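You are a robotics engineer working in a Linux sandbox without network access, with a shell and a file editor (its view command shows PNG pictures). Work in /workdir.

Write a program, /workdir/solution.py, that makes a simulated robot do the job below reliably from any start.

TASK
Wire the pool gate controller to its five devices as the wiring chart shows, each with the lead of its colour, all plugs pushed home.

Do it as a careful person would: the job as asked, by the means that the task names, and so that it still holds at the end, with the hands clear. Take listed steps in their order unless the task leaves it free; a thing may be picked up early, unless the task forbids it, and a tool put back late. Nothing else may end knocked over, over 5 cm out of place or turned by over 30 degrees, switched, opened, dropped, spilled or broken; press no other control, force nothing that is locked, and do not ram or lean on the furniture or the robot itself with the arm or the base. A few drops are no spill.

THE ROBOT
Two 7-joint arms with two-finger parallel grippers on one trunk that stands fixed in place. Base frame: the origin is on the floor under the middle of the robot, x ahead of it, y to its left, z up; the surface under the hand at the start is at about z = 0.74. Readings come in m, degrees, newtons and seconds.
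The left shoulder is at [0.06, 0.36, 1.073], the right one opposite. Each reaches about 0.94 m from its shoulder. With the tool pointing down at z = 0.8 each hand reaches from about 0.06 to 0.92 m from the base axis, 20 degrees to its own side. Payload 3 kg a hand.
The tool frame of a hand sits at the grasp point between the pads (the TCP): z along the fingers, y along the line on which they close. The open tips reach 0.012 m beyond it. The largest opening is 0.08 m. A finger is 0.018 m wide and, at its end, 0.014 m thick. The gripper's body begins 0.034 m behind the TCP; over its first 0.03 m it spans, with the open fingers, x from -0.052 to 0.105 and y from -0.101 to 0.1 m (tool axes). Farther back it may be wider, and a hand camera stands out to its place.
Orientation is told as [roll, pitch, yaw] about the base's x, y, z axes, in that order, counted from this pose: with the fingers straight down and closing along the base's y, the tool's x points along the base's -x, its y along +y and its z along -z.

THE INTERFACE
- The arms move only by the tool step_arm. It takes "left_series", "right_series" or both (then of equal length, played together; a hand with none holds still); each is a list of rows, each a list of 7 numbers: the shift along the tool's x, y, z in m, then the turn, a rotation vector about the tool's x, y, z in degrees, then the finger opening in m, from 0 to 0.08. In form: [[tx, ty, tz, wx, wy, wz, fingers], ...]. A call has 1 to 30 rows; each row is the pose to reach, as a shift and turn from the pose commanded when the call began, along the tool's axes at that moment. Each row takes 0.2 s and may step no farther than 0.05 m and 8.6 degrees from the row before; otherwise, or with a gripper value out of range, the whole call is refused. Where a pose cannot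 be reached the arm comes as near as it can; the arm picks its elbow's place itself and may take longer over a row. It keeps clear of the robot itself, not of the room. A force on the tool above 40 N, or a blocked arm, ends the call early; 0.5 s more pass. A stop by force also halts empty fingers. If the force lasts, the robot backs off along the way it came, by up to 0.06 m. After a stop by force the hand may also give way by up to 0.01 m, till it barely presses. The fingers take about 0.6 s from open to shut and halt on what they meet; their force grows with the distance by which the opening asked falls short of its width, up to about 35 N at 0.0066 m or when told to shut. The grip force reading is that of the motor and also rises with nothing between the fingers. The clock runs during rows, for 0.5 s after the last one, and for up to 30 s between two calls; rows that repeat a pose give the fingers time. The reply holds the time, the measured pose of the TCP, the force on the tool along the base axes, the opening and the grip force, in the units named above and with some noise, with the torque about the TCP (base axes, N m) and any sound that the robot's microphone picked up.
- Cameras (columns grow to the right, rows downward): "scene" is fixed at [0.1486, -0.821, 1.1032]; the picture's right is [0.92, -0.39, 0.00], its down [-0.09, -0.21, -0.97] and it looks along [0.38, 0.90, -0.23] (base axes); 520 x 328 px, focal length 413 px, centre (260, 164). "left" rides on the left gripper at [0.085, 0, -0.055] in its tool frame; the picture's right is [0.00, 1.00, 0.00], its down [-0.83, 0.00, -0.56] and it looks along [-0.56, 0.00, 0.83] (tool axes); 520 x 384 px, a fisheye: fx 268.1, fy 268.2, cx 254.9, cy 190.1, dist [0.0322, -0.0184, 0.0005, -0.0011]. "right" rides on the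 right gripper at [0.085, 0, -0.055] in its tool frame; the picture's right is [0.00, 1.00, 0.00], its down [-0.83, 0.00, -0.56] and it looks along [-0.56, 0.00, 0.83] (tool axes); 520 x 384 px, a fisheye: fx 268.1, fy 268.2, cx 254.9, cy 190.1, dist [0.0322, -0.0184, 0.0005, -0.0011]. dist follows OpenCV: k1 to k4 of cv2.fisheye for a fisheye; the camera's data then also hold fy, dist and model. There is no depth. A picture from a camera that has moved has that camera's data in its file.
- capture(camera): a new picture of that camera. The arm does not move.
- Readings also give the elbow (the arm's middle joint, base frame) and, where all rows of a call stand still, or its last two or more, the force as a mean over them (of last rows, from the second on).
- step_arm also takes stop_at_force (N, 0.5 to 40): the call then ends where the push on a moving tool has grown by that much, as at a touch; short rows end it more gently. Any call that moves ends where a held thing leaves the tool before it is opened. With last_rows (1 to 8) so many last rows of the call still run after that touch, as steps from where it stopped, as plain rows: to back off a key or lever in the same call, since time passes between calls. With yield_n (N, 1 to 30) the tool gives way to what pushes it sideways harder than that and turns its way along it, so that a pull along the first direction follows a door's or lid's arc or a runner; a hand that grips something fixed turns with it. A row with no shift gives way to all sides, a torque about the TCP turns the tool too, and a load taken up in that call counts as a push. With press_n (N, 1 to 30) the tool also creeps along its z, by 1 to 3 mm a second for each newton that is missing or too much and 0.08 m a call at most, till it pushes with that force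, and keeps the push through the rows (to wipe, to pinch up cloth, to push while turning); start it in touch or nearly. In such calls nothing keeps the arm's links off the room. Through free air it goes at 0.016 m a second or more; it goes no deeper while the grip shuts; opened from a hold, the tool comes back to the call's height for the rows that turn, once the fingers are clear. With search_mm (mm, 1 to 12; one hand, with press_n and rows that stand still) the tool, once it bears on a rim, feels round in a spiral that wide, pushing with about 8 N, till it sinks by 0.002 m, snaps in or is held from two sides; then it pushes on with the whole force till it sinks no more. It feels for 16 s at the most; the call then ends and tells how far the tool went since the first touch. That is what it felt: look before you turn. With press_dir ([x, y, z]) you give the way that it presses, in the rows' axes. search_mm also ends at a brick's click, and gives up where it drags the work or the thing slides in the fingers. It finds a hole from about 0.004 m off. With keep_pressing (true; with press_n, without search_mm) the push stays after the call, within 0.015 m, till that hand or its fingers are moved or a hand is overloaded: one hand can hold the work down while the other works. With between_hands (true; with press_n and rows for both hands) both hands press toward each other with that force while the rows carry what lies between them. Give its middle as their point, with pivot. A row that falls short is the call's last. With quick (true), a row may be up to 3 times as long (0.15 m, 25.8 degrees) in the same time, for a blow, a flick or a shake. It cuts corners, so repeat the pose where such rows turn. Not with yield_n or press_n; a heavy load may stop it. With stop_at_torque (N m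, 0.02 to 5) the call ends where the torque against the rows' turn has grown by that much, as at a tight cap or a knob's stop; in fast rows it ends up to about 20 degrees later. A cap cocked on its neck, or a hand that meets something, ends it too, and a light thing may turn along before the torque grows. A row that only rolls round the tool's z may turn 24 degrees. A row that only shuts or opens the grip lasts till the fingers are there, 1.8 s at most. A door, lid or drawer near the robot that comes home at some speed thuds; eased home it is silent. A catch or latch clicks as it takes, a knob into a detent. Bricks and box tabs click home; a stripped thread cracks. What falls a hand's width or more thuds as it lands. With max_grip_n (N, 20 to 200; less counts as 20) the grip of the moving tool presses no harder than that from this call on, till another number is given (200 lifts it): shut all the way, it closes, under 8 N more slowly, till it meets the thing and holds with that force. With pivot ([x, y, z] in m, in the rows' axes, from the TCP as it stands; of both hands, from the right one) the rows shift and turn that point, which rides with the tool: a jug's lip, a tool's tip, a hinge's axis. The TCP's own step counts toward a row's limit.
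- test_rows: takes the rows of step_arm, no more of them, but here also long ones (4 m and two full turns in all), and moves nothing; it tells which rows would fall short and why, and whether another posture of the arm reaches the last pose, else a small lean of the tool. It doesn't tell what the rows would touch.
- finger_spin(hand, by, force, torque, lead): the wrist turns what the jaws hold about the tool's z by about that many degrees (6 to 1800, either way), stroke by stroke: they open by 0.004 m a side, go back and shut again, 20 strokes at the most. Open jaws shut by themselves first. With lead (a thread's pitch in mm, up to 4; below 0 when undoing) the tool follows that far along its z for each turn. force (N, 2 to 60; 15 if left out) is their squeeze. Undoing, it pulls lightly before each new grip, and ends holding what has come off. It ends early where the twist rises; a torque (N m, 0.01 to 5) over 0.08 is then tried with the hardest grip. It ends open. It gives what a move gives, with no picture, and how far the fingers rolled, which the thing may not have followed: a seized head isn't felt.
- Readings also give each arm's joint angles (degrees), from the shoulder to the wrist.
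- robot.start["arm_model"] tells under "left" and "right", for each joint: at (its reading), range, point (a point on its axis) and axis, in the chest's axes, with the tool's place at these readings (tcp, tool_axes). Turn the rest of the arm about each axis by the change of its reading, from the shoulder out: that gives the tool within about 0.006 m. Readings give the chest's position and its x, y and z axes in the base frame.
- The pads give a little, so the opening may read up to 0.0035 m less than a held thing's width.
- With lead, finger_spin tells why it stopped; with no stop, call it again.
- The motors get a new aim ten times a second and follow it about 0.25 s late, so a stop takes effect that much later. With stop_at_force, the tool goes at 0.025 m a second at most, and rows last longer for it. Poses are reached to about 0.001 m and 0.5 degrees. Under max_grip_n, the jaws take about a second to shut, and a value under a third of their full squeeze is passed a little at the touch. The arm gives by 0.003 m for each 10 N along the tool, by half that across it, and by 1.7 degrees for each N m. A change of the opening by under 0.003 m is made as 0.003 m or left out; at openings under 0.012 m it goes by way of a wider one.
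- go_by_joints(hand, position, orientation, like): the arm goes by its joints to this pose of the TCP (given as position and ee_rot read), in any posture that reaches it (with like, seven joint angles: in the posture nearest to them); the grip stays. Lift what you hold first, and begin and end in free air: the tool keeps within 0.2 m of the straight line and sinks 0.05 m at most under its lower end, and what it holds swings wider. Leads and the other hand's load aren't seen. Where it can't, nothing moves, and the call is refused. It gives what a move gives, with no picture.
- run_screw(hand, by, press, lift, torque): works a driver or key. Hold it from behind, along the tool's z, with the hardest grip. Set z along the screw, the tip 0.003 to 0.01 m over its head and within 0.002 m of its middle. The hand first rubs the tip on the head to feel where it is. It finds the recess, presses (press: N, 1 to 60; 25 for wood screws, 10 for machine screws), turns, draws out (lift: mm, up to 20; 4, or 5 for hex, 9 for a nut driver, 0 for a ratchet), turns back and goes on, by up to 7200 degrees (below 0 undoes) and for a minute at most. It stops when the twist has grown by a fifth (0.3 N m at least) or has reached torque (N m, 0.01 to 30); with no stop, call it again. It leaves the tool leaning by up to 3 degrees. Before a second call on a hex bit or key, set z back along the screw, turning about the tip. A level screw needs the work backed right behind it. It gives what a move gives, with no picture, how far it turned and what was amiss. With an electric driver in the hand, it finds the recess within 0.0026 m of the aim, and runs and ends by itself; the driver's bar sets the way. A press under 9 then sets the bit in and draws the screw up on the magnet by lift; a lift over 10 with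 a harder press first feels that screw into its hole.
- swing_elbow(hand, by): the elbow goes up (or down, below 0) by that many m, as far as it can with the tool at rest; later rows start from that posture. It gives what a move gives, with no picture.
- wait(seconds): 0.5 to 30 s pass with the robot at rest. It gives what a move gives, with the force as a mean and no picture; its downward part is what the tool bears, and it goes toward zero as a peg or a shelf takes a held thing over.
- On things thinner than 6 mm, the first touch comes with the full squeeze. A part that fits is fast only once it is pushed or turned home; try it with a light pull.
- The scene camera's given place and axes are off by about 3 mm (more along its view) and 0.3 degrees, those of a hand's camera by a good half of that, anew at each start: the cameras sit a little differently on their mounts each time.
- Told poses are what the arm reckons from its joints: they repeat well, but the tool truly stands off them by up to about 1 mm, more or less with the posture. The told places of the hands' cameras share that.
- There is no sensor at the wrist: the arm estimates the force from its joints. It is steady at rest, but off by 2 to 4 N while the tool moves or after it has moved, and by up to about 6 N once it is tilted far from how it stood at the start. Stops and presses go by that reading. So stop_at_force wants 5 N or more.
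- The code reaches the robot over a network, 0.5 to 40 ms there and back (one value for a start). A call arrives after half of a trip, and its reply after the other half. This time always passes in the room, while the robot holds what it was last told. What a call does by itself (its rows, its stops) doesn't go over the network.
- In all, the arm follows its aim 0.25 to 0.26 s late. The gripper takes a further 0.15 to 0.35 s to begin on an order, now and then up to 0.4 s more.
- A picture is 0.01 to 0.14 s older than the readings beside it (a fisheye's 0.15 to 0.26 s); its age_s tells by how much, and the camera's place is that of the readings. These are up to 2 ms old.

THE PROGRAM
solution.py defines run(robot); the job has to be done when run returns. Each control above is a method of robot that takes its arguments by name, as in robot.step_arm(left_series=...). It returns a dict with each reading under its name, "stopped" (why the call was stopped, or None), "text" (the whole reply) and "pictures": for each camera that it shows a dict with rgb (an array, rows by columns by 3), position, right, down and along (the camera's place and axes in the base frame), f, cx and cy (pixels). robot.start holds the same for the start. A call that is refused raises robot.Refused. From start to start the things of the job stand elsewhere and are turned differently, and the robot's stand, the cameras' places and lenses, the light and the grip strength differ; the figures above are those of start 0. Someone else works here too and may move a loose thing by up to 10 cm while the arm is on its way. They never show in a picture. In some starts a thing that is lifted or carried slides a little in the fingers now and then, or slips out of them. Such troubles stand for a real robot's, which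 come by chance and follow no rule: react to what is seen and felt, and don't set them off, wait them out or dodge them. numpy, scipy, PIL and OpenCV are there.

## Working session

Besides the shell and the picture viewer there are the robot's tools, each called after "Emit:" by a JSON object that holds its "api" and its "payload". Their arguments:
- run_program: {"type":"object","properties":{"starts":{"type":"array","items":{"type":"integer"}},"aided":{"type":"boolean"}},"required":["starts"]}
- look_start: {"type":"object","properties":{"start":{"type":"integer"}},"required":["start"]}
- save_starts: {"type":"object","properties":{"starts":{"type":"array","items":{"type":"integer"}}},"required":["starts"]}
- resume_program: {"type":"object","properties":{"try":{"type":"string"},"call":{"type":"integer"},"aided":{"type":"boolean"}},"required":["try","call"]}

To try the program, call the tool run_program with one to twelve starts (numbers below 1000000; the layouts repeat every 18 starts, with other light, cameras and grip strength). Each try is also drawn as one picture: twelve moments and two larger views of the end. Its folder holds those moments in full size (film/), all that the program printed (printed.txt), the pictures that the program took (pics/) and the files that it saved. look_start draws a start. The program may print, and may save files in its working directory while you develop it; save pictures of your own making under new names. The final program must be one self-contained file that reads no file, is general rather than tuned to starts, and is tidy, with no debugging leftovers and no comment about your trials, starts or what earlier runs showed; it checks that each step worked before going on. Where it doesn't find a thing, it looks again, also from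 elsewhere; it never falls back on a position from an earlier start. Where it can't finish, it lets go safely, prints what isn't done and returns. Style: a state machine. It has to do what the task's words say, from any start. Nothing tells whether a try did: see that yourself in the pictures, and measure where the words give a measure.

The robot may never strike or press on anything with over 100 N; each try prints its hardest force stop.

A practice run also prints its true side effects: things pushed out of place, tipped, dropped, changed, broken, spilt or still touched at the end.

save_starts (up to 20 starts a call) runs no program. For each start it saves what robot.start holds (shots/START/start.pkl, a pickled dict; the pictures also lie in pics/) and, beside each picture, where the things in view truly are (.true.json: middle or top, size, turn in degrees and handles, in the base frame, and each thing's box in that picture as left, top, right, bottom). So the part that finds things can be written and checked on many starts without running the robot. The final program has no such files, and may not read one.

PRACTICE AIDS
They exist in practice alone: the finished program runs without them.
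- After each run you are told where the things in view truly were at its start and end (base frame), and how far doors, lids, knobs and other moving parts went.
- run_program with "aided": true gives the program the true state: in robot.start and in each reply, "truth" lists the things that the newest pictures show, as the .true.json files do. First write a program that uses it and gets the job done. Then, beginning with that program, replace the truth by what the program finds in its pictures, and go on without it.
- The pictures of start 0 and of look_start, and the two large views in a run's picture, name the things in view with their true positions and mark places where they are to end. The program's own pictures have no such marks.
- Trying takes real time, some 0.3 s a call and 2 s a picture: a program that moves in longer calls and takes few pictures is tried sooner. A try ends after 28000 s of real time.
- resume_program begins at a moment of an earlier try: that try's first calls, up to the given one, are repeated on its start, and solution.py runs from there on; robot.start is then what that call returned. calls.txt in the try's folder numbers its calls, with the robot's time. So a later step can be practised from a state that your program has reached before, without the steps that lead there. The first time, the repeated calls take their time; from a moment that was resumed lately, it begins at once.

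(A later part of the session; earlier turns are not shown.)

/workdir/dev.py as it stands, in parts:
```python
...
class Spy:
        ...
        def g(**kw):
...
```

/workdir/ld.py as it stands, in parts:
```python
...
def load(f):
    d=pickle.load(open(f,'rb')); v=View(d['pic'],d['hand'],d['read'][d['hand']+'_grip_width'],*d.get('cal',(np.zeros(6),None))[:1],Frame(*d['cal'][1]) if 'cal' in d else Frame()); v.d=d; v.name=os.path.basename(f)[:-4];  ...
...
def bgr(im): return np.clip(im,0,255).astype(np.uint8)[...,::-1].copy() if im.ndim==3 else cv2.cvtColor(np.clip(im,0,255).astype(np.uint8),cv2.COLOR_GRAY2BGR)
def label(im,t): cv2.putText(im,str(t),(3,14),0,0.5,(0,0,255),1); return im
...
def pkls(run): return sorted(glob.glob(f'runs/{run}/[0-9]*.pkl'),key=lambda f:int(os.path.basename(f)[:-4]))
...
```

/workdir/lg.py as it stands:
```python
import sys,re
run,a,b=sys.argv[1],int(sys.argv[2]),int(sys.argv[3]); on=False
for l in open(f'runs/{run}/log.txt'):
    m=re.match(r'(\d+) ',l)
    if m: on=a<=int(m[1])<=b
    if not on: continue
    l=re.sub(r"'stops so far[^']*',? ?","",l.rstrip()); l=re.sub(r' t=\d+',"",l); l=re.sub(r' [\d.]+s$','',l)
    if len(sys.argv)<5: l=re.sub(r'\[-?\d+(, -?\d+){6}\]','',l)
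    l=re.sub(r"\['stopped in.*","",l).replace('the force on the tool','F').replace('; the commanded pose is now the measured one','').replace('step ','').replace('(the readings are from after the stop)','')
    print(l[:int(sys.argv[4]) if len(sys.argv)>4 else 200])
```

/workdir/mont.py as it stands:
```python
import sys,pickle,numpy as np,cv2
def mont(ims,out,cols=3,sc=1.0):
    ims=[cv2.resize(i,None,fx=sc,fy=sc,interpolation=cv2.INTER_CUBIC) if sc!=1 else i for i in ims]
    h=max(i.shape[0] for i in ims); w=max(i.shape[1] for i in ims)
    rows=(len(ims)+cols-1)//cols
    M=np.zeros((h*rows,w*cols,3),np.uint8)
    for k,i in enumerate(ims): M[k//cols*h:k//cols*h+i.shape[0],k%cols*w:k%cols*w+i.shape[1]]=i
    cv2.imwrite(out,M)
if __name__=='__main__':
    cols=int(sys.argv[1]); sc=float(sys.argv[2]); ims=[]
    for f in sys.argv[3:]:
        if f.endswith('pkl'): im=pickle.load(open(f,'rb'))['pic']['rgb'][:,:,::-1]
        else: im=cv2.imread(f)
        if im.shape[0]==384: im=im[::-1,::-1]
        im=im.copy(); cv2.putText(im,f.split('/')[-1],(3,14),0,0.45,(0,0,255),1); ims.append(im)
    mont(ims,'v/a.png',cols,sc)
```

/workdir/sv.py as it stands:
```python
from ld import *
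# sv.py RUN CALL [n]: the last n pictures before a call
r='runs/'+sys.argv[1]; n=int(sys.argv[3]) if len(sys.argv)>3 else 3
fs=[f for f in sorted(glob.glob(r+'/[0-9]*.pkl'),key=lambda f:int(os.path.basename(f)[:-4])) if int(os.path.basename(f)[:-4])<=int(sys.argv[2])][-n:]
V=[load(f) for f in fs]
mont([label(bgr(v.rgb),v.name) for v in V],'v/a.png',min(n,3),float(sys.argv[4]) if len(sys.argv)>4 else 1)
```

```bash
cd /workdir; grep -h "  push" runs/026_*/story.txt | wc -l;  grep -h "  push" runs/026_*/story.txt | grep -c S$; for s in 24 25 27 28 30 31 32 33 34 35 36 44; do sed -i 's/x\[:300\]/x[:420]/' st.py; python st.py 026_start$s | grep "ease [3-9]\|back_off\|withdraw\|turn_over" | sed "s/^/$s: /; s/ at\[[^]]*\]//; s/ g[-0-9.]* g[-0-9.]* g[-0-9.]* g.*//"; done
```

```text
131
95
24: 359#12 IN l red>psu y107 g6 c0.4 |370 stretched |373 |P[-2.4 0.7 5.6] |382 ease 7 g5.1 =4 g5.1 R |394 ease 1 S g0.3 =5
24: 438#14 IN r green>exit y-92 c0.0 |451 |P[0.5 -0.7 -0.1] |460 ease 7 g2.3 =5 g2.4 R |472 ease 1 S g0.1 =6
28: 146#4 IN r orange>gate y-62 g6 c0.4 |159 |P[-1.7 -0.9 4.3] |168 ease 7 g4.4 =1 g4.4 R |180 ease 1 S g0.1 =2
28: 297#8 IN r blue>READER y-94 g6 c1.0 |310 [3.6 0. 0.4] |P[-4.4 0.1 -1.2] |319 ease 7 g5.8 =5 g5.8 R |337 ease 7 g2.2 =6
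30: 556#14 move r blue>READER y-73 reach47 hy-75 o14 c2.4 w4 |566 ! lay the lead did not come along |570 POP in recover
30: 742#16 IN l green>exit y86 c0.0 |758 |P[-5.8 -0.1 0.8] |767 ease 7 g4.1 =8 g4.2 R |784 ease 1 S g0.3 =9
33: 355#12 IN l blue>card y-19 g6 c0.4 |369 [-7.2 0.6 3.2] |P[-34. 1.8 -3.5] |375 None withdraw |377 laid [-129. 233.] 60
33: 390#13 IN l blue>card y26 c0.0 |403 [0.7 -0.2 0.3] turn_over |415 [0.6 0. -2.4] turn_over |430 [2. -0.3 -5.2] |P[-4.4 0.9 0.3] |433 ease 1 S g1.0 =5
34: 205#7 IN r orange>gate y-30 g6 c0.4 |218 |P[-3.4 -0.1 3.1] |227 ease 7 g5.8 =1 g5.9 R |245 ease 7 g5.1 =1 g5.0 R |258 ease 2 S g1.0 =2
34: 461#14 IN l orange>STRIKE y73 hy57 g6 o35 c0.8 |474 [4.3 -1.9 -4.5] |P[-2.7 1.8 5.9] |483 ease 7 back_off |487 |P[-0.9 -0.8 8.1] |496 ease 7 gNone =6
34: 608#19 IN r orange>STRIKE y-50 g6 c1.0 |621 |P[-4.2 0.2 1.1] |630 ease 7 g5.9 =6 g5.6 R |642 ease 1 S g-0.4 =7
34: 725#22 IN r red>POWER y-89 c0.0 doubt blue |738 |P[-3.1 0.5 2.8] |744 ease 4 S g0.3 =8
34: 1066#30 IN r blue>READER y-120 g6 c0.4 |1082 |P[-10. 0.7 -8.9] |1088 |P[-9.7 1.6 -9. ] |1097 ease 7 gNone =9
35: 252#8 IN l blue>card y4 c0.6 |266 |P[-6.1 -0.3 0.7] |275 ease 7 back_off |279 |P[-5.1 1. 0.9] |288 ease 7 g3.9 =3 g3.6 |299 ! reseat the jaws closed on nothing
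35: 364#12 move r orange>STRIKE y110 reach215 hy32 l42 o14 c3.7 |374 drew [-199. -327.] |374 POP in draw g3.0 |385 inspect reseat 2 g3.0 R |398 ease 7 g0.8 =3 g0.8 gNone g1.1 |423 inspect survey 2
35: 630#20 IN r green>exit y4 c0.0 doubt blue |643 |P[-7.4 -0.5 4.2] |652 ease 7 g9.5 =3 g9.4 R |670 ease 7 g7.2 =3 g7.3 R |682 ease 1 S g1.1 =4
36: 157#5 IN r orange>gate y-53 hy-37 o35 c0.4 |170 |P[-2.5 -0.4 7.4] |179 ease 7 gNone =0
36: 623#17 IN r red>POWER y-61 g6 c0.4 |638 |P[-2. 0.4 3.8] |647 ease 7 g6.4 =8 g6.4 R |664 ease 1 S g1.1 =9
36: 680#18 IN r blue>READER y-92 hy-84 g6 o32 c1.2 |693 [12.2 0. -2.4] |P[-1.7 -0.2 1.4] |696 ease 1 S g0.3 =10
44: 122#4 IN r yellow>net y-92 o22 c0.1 |135 [-0.1 -1.1 -3.1] turn_over |147 [2.3 0.2 -2.5] turn_over |162 S g0.9 =1
44: 576#20 IN r red>POWER y-93 g6 c0.4 |589 |P[-2.2 -1.7 3.8] |595 ease 4 S g0.5 =9
44: 616#21 IN r blue>READER y-77 g6 c0.4 |629 S g0.3 =10
```

```bash
cd /workdir; for s in 25 30; do n=$(grep "reseat the jaws" runs/026_start$s/story.txt | cut -d' ' -f1); python lg.py 026_start$s $((n-3)) $n; echo $n; done; python sv.py 026_start35 296 2 1
```

```text
579 capture right
    gap READER 7.5
580 right [0.6625, 0.0591, 0.8293] [0.5, 34.8, -179.9] F [-2.5, -1.6, -0.3] w 0.0262   
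581 right [0.6737, 0.0597, 0.8009] [0.3, 34.7, -179.8] F [-6.6, -0.8, 3.9] w 0.0262   
582 right [0.6752, 0.0591, 0.7992] [0.3, 34.7, -179.9] F [-1.9, -1.1, 0.3] w 0.0   ['heard: pop']
! reseat the jaws closed on nothing
582
615 capture right
    gap exit button 6.0
616 right [0.6139, -0.2594, 0.8284] [-0.1, 35.0, -180.0] F [1.1, 2.5, -1.4] w 0.0264   
617 right [0.6262, -0.2588, 0.7989] [-0.1, 34.9, -180.0] F [-0.7, 2.3, -0.5] w 0.0264   
618 right [0.6262, -0.2587, 0.799] [-0.1, 34.9, -180.0] F [-0.7, 2.4, -0.4] w 0.0   
! reseat the jaws closed on nothing
618
```

View /workdir/v/a.png

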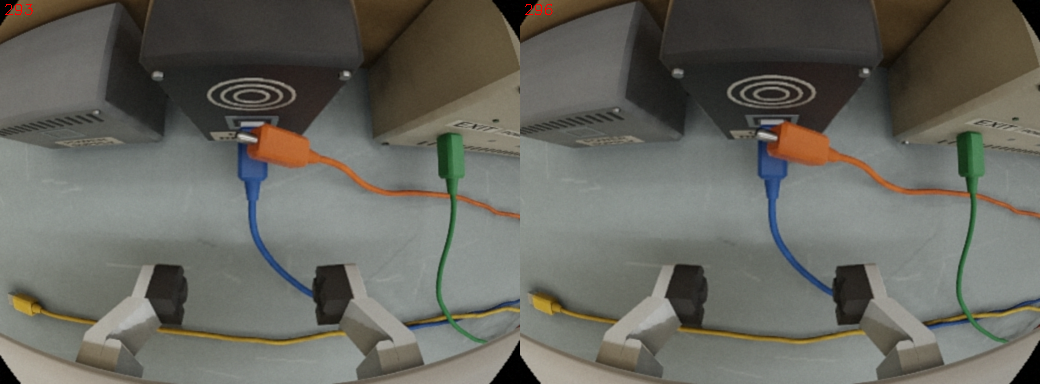

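```bash
cd /workdir; cat > t17.py <<'E'
from ld import *
ims=[]
for a in sys.argv[1:]:
    run,call=a.split(':'); run='026_start'+run if '_' not in run else run
    f=[f for f in pkls(run) if int(os.path.basename(f)[:-4])<=int(call)][-1]; v=load(f)
    ims.append(label(cv2.resize(bgr(v.rgb[170:330,185:325]),None,fx=1.3,fy=1.3),run[-2:]+':'+v.name))
mont(ims,'v/a.png',8)
E
python t17.py 24:372 24:382 24:450 24:460 28:158 28:168 28:309 28:319 28:337 30:757 30:767 34:217 34:227 34:473 34:483 34:496 34:620 34:630 34:1081 34:1097 35:266 35:288 35:642 35:652 36:169 36:179 36:637 36:647 33:369 33:375 36:693 33:403
```

```text
(no output)
```

View /workdir/v/a.png

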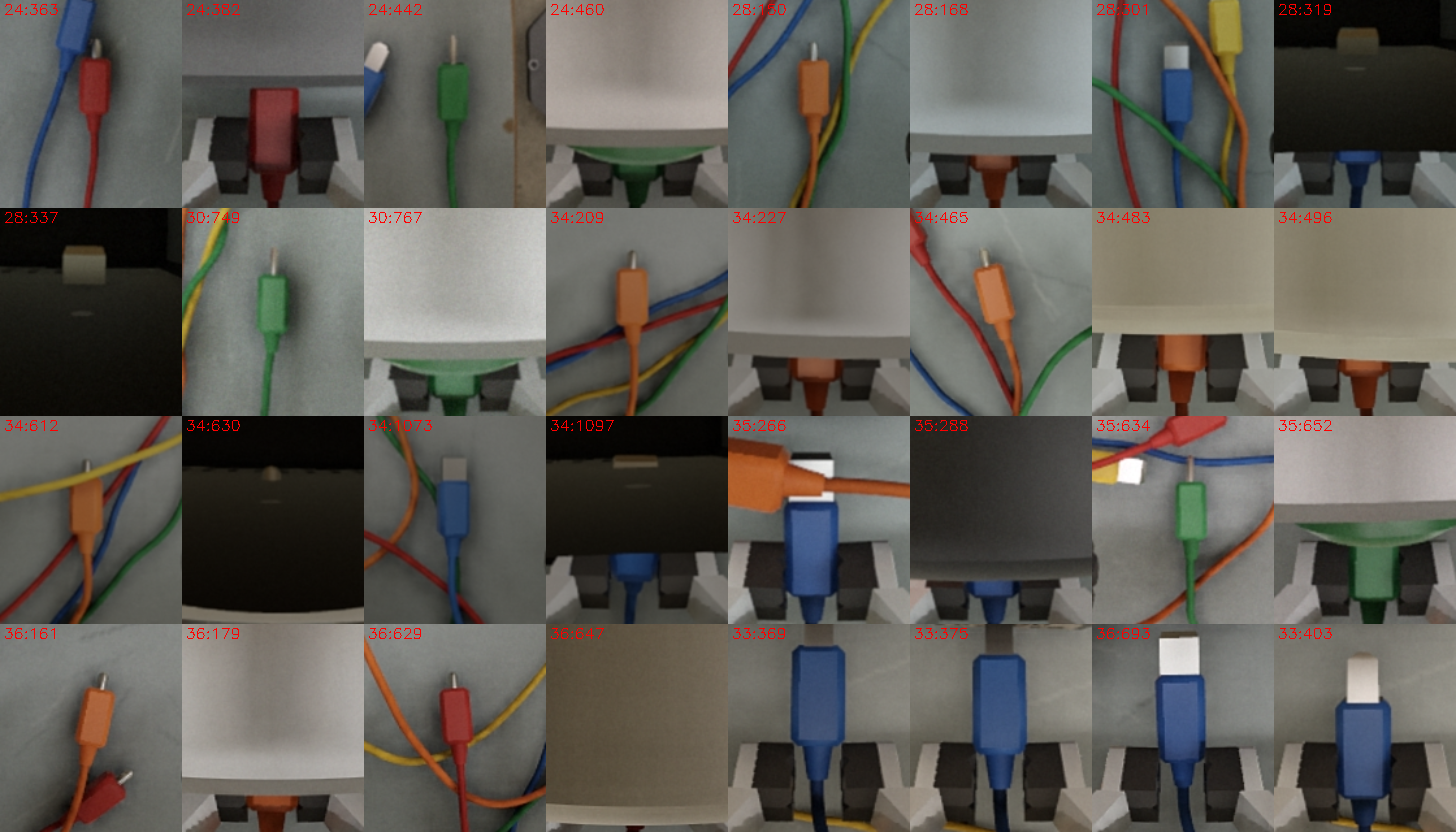

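```bash
cd /workdir; for p in "24 374 380" "28 160 166" "36 639 645" "34 219 225" "24 452 458"; do set -- $p; echo == $p; python lg.py 026_start$1 $(($2-2)) $(($3-2)) | grep -v "^  \|capture" | sed 's/stopped in row . (.* hand)://; s/it sank and bears again, or is held from two sides/sank/' | cut -c1-150; done; grep -m2 -h "went since" runs/026_start24/log.txt | cut -c120-520; python t17.py 24:373 24:451 28:159 28:310 30:758 34:218 34:474 34:621 34:1082 35:643 36:170 36:638 33:415 33:430 44:135 44:147
```

```text
== 24 374 380
374 left [0.6196, 0.4861, 0.804] [0.2, 34.8, -179.9] F [-0.1, 1.8, -0.8] w 0.0144   
375 left [0.6294, 0.4866, 0.8091] [1.0, 34.8, -179.8] F [-9.6, -1.5, 1.6] w 0.0144   ['the left tool went since the first touch: [0.0048, 0.0011, 0.00
376 left [0.6294, 0.4863, 0.809] [0.4, 34.9, -180.0] F [-21.8, -1.6, 6.6] w 0.0144   
377 left [0.6296, 0.4857, 0.8074] [-0.3, 34.9, 179.9] F [-21.9, -1.1, 9.7] w 0.0144   
378 left [0.6297, 0.486, 0.8073] [0.6, 35.0, -179.7] F [-22.8, -3.9, 9.4] w 0.0144   
== 28 160 166
160 right [0.6176, -0.2431, 0.8034] [-0.2, 35.1, -179.8] F [0.3, -0.1, -1.8] w 0.0141   
161 right [0.6285, -0.244, 0.8075] [4.1, 33.8, -176.1] F [-7.3, 7.6, -7.2] w 0.0141   ['the right tool went since the first touch: [0.0042, -0.0003, 0
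162 right [0.6282, -0.2445, 0.8074] [-0.3, 34.4, -179.7] F [-21.3, 4.8, -3.3] w 0.0141   
163 right [0.6283, -0.2444, 0.8069] [0.1, 35.2, -179.6] F [-21.2, 3.9, 3.8] w 0.0141   
164 right [0.6289, -0.244, 0.8069] [0.3, 35.4, -179.7] F [-22.4, 1.3, 7.2] w 0.0141   
== 36 639 645
639 right [0.5673, 0.0952, 0.8039] [-0.2, 35.1, 179.6] F [4.2, -2.4, -0.5] w 0.0141   []
640 right [0.5785, 0.0957, 0.8074] [3.8, 34.4, -178.0] F [-9.6, -8.3, 0.4] w 0.0141   ['the right tool went since the first touch: [0.0047, 0.0008, 0.
641 right [0.5787, 0.0959, 0.8072] [0.2, 34.8, 179.8] F [-19.9, -11.1, 4.6] w 0.0144   []
642 right [0.5786, 0.096, 0.807] [-0.3, 35.2, 179.6] F [-22.0, -12.8, 9.7] w 0.0144   []
643 right [0.5786, 0.0962, 0.8065] [-0.3, 35.4, 179.4] F [-21.3, -12.9, 10.9] w 0.0144   []
== 34 219 225
219 right [0.7179, -0.2449, 0.8034] [-0.3, 35.3, -178.6] F [-1.4, 1.0, 0.7] w 0.0143   []
220 right [0.728, -0.2454, 0.8062] [0.6, 32.6, -178.2] F [-3.4, 0.9, 0.2] w 0.0143   sank ['the right tool went since the fi
221 right [0.7277, -0.2456, 0.8055] [0.1, 34.5, -178.2] F [-21.5, -1.7, 6.5] w 0.0143   []
222 right [0.7278, -0.2455, 0.8051] [0.1, 35.2, -178.3] F [-22.1, -2.5, 10.7] w 0.0143   []
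223 right [0.7282, -0.245, 0.8042] [0.3, 35.4, -178.3] F [-19.9, -4.5, 13.3] w 0.0143   []
== 24 452 458
452 right [0.6129, -0.0596, 0.7989] [-0.2, 35.0, 179.9] F [-0.5, -1.3, 1.3] w 0.0144   
453 right [0.6306, -0.0599, 0.7989] [0.7, 33.0, 180.0] F [2.1, 0.2, -0.1] w 0.0144   sank ['the right tool went since the fi
454 right [0.6305, -0.0599, 0.7985] [0.1, 34.4, 179.9] F [-21.1, -9.8, 8.4] w 0.0144   
455 right [0.6307, -0.0595, 0.798] [0.1, 35.1, 179.8] F [-20.6, -9.3, 14.0] w 0.0144   
456 right [0.6308, -0.0595, 0.7978] [0.0, 35.6, 179.9] F [-21.6, -12.2, 17.7] w 0.0144   
, 34, -81] stopped in row 5 (right hand): it sank and bears again, or is held from two sides; the commanded pose is now the measured one ['the right tool went since the first touch: [0.0094, 0.0002, 0.0009]', 'heard: snap', 'stopped in row 5 (right hand): it sank and bears again, or is held from two sides; the commanded pose is now the measured one'] 9.6s
 42, -81] stopped in row 5 (right hand): it sank and bears again, or is held from two sides; the commanded pose is now the measured one ['the right tool went since the first touch: [0.0073, 0.0001, 0.0007]', 'heard: snap', 'stopped in row 5 (right hand): it sank and bears again, or is held from two sides; the commanded pose is now the measured one'] 10.6s
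```

View /workdir/v/a.png

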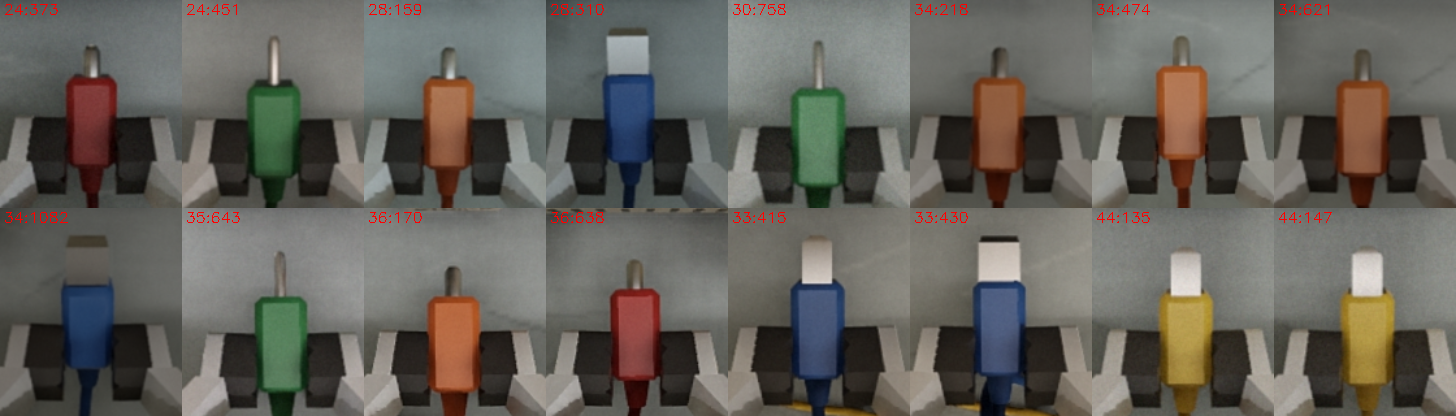

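```bash
cd /workdir; cat > t18.py <<'E'
import glob,re,sys,numpy as np,collections
K=dict(green='jack',red='barrel',orange='barrel',yellow='flat',blue='flat'); R=collections.defaultdict(list)
for f in sorted(glob.glob(f'runs/{sys.argv[1]}_*/log.txt')):
    went=None
    for l in open(f):
        m=re.search(r'#\d+ plug in . (\w+)->',l)
        if m: col=m[1]
        if l.startswith('  took'): g=re.search(r' g(\d)',l)[1]
        m=re.search(r'first touch: (\[[^]]*\])',l)
        if m: went=np.array(eval(m[1]))*1000; sank='sank' in l; 
        if l.startswith('  push'):
            P=np.array([float(x) for x in re.findall(r'-?[\d.]+',l)]); S=l.strip().endswith('S')
            if went is not None: R[K[col],S].append((g,P[0]-went[0],went[0],P[1]-went[1],P[2]-went[2],P[1],P[2],sank))
            went=None
for k in sorted(R):
    print(k,len(R[k]),'g6:',sum(r[0]=='6' for r in R[k]),'sank',sum(r[-1] for r in R[k]))
    a=np.array([r[1:7] for r in R[k]])
    print('   touch x',np.sort(a[:,0]).round().astype(int).tolist()); print('   end y',np.percentile(a[:,4],[10,50,90]).round(1),'end z',np.percentile(a[:,5],[10,50,90]).round(1),'touch z',np.percentile(a[:,3],[10,50,90]).round(1))
E
python t18.py 026
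```

```text
('barrel', False) 16 g6: 9 sank 8
   touch x [-8, -8, -7, -7, -7, -7, -7, -7, -6, -6, -6, -6, -6, -6, -5, -4]
   end y [-1.8  0.   1.2] end z [0.9 3.1 6.6] touch z [-0.8  0.2  0.7]
('barrel', True) 35 g6: 12 sank 35
   touch x [-8, -8, -8, -8, -8, -7, -7, -7, -7, -7, -7, -7, -7, -7, -7, -7, -7, -7, -7, -7, -7, -7, -7, -6, -6, -6, -6, -6, -6, -6, -6, -6, -6, -5, -5]
   end y [-1.  -0.3  0.3] end z [0.1 0.6 1.6] touch z [-0.8  0.   0.5]
('flat', False) 17 g6: 10 sank 13
   touch x [-35, -14, -14, -13, -13, -12, -12, -11, -11, -10, -10, -9, -9, -9, -9, -9, -9]
   end y [-0.9 -0.2  1.2] end z [-5.7  0.5  1.3] touch z [-0.4  0.   0.6]
('flat', True) 37 g6: 19 sank 37
   touch x [-14, -13, -13, -13, -12, -12, -10, -10, -10, -10, -10, -10, -10, -10, -10, -9, -9, -9, -9, -9, -9, -9, -9, -9, -9, -9, -9, -9, -9, -9, -9, -9, -9, -8, -8, -8, -8]
   end y [-1.  -0.5  0.5] end z [0.2 0.7 1.3] touch z [-0.7 -0.1  0.4]
('jack', False) 3 g6: 0 sank 3
   touch x [-13, -8, -7]
   end y [-0.7 -0.5 -0.2] end z [0.1 0.8 3.5] touch z [-1.   0.4  1.1]
('jack', True) 23 g6: 4 sank 23
   touch x [-12, -12, -12, -11, -10, -10, -10, -10, -10, -10, -9, -9, -9, -9, -9, -9, -9, -9, -9, -9, -8, -8, -8]
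   end y [-1.  -0.5  0.4] end z [0.  0.5 1.2] touch z [-0.8 -0.2  0.5]
```

```bash
cd /workdir; for s in 33 34 35 36 44; do for n in $(grep "passed its limit" runs/026_start$s/log.txt | cut -d' ' -f1); do echo "== $s $n $(awk -v n=$n '$1<n && /#/ {l=$0} END{print l}' runs/026_start$s/story.txt | cut -c1-100)"; python lg.py 026_start$s $((n-1)) $n | grep -v "^  \|^#\|^!" | cut -c1-190; done; done; python st.py 026_start34 | tail -26 | cut -c1-200
```

```text
== 33 611 604 #20 plug in r blue->READER at[-157, -181] y-95 reach8 hy-95 l35 g6 o28 c0.4 
610 right [0.597, -0.0229, 0.7605] [0.0, 35.1, 85.1] F [-0.3, -1.2, 1.9] w 0.0279   
611 right [0.5972, -0.0221, 0.7628] [0.0, 35.1, 85.1] F [0.1, 0.1, 4.2] w 0.0141  stopped in row 1 (right hand): F passed its limit at 40 N  
== 33 631 624 #21 plug in r blue->READER at[-162, -185] y-102 reach8 hy-102 l35 g6 o28 c0.4 
630 right [0.5937, -0.0263, 0.7622] [-0.1, 35.2, 78.9] F [1.3, -1.8, 4.1] w 0.0283   []
631 right [0.5943, -0.0252, 0.7641] [-0.1, 35.1, 78.5] F [-0.7, -0.9, 6.4] w 0.0148  stopped in row 1 (right hand): F passed its limit at 40 N  
== 34 96 86 #2 move r red->POWER at[-66, -387] y-80 reach59 hy-43 l35 g1 o23 c0.7 
95 right [0.5889, -0.2736, 0.7908] [-0.2, 42.3, 100.2] F [1.9, 1.0, 0.7] w 0.0025   
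96 right [0.5904, -0.274, 0.7636] [-0.8, 42.5, 99.8] F [-1.8, 0.0, 2.5] w 0.0025  stopped in row 7 (right hand): F passed its limit at 40 N  
== 35 355 338 #11 move r orange->STRIKE at[-9, 196] y103 reach299 hy53 l35 g1 o14 c2.2 
354 capture left
355 right [0.5073, -0.2041, 0.8952] [0.4, 36.3, -125.5] F [-1.2, 1.1, 1.1] w 0.0563  stopped in row 4 (right hand): F passed its limit at 45 N  
== 35 374 364 #12 move r orange->STRIKE at[-49, 21] y110 reach215 hy32 l42 g1 o14 c3.7 
373 right [0.5684, -0.1346, 0.791] [-0.1, 34.7, -148.1] F [0.4, 0.7, -0.6] w 0.0025   []
374 right [0.4555, -0.2763, 0.7925] [-1.0, 35.4, -149.1] F [3.2, 4.9, -0.4] w 0.0025  stopped in row 12 (right hand): F passed its limit at 57 N  ['heard: pop', 'stopped in row 12 (right han
== 35 460 454 #14 rake right 
459 right [0.6532, -0.1006, 0.7563] [0.2, 42.1, -179.8] F [-1.1, 1.9, 1.4] w 0.0   []
460 right [0.6265, -0.1011, 0.7556] [-0.2, 41.4, 179.9] F [-2.9, -4.3, 13.0] w 0.0  stopped in row 4 (right hand): F passed its limit at 40 N  
== 36 321 314 #9 plug in l yellow->NETWORK at[-127, 125] y81 reach8 hy81 l35 g6 o28 c0.4 
320 left [0.476, 0.1664, 0.7609] [-0.1, 35.0, -100.9] F [-1.7, -0.3, -1.1] w 0.0281   
321 left [0.476, 0.1661, 0.7624] [-0.1, 34.9, -101.1] F [-0.6, -1.5, -0.7] w 0.0141  stopped in row 2 (left hand): F passed its limit at 40 N  
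== 44 289 282 #9 plug in r blue->READER at[-147, -236] y-82 reach8 hy-66 l35 g6 o35 c0.8 
288 right [0.5569, -0.28, 0.7615] [-0.2, 35.3, 112.1] F [0.9, -0.8, -0.4] w 0.0355   
289 right [0.5582, -0.279, 0.7629] [-0.3, 35.3, 112.3] F [1.0, -2.6, 1.6] w 0.0139  stopped in row 1 (right hand): F passed its limit at 40 N  
== 44 315 308 #10 plug in r blue->READER at[-136, -248] y-68 reach8 hy-60 l35 g6 o32 c0.6 
314 right [0.5629, -0.2883, 0.7619] [0.0, 35.1, 120.0] F [1.1, -1.1, -0.2] w 0.0324   []
315 right [0.5628, -0.2883, 0.7621] [0.1, 35.0, 120.1] F [0.7, -1.2, -0.7] w 0.0024  stopped in row 1 (right hand): F passed its limit at 40 N  
205#7 IN r orange>gate at[-130, -72] y-30 g6 c0.4 |218 |P[-3.4 -0.1 3.1] |227 ease 7 g5.8 =1 g5.9 R |245 ease 7 g5.1 =1 g5.0 R |258 ease 2 S g1.0 =2
275#8 IN l green>EXIT at[-235, 254] y91 c0.0 |288 S g-0.1 =3
305#9 IN l blue>card at[-154, 348] y94 c0.0 |318 S g-0.1 =4
336#10 IN r yellow>net at[-146, -302] y-83 g6 c0.4 |349 [-1.3 -1.3 -3.6] S g0.2 =5
369#11 IN l yellow>NETWORK at[-170, 121] y92 g6 c0.4 |382 S g0.6 =6
419#12 move l orange>STRIKE at[-129, 197] y88 reach71 hy30 c0.8 doubt blue |429 laid [-171. 38.] 100
442#13 IN l orange>STRIKE at[-153, 122] y88 hy80 g6 o32 c0.6 |450 ! carry did not come up
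461#14 IN l orange>STRIKE at[-124, 127] y73 hy57 g6 o35 c0.8 |474 [4.3 -1.9 -4.5] |P[-2.7 1.8 5.9] |483 ease 7 back_off |487 |P[-0.9 -0.8 8.1] |496 ease 7 gNone =6
523#15 move l orange>STRIKE at[-33, -11] y-12 reach83 hy5 o14 c0.5 |531 ! grasp the jaws closed on nothing
544#16 move l orange>STRIKE at[-35, -15] y-12 reach71 hy-25 o18 c0.6 |555 drew [-215. -148.]
568#17 move r orange>STRIKE at[-15, -88] y-28 reach71 hy-18 o18 c0.7 |572 ! take is not where it seemed to be
585#18 move l orange>STRIKE at[-24, 121] y18 reach47 hy-2 o14 c2.4 w2 |595 laid [-195. -22.] -80
608#19 IN r orange>STRIKE at[-153, -62] y-50 g6 c1.0 |621 |P[-4.2 0.2 1.1] |630 ease 7 g5.9 =6 g5.6 R |642 ease 1 S g-0.4 =7
678#20 IN l red>psu at[-145, 181] y89 g6 c1.0 doubt blue |682 replan 4.4
682#21 move l red>psu at[-145, 181] y88 reach47 hy115 o18 c0.5 doubt blue |692 laid [-192. 134.] 100
725#22 IN r red>POWER at[-155, -384] y-89 c0.0 doubt blue |738 |P[-3.1 0.5 2.8] |744 ease 4 S g0.3 =8
784#23 move l red>psu at[-196, 170] y96 reach83 hy114 o14 c0.5 doubt blue |793 laid [-203. 110.] 100
826#24 IN r blue>READER at[-136, -186] y-60 g6 c4.3 doubt blue |830 ! take is not where it seemed to be
862#25 move l red>psu at[-199, 179] y80 reach-4 hy80 g6 c1.1 doubt blue |871 laid [-199. 192.] 100
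904#26 IN l red>psu at[-204, 211] y91 g6 c0.4 doubt blue |913 ! carry did not come along
944#27 IN l red>psu at[-202, 229] y96 c0.5 doubt blue |957 S g-0.1 =9
995#28 move r blue>READER at[-151, -171] y-60 reach203 hy-93 o14 c2.3 doubt blue |1007 drew [-215. 81.]
1041#29 move l blue>READER at[-198, -66] y-66 UNSEEN reach95 hy-79 o14 c1.4 doubt blue w2 |1052 drew [-141. 156.]
1066#30 IN r blue>READER at[-189, 15] y-120 g6 c0.4 |1082 |P[-10. 0.7 -8.9] |1088 |P[-9.7 1.6 -9. ] |1097 ease 7 gNone =9
1119#31 move r blue>READER at[-32, -97] y-11 reach47 hy-6 o14 c0.4 |1128 laid [-177. -134.] -100
1142#32 IN r blue>READER at[-186, -184] y-99 g6 c0.4 |1155 |P[-0.8 0.7 0.2] |1158 ease 1 S g-0.1 =10 g-0.2 g0.2 g-0.1 g0.6 g0.3 g-0.3 g-0.1 g0.1 g1.6 g0.5 |1203 inspect finish 10
```

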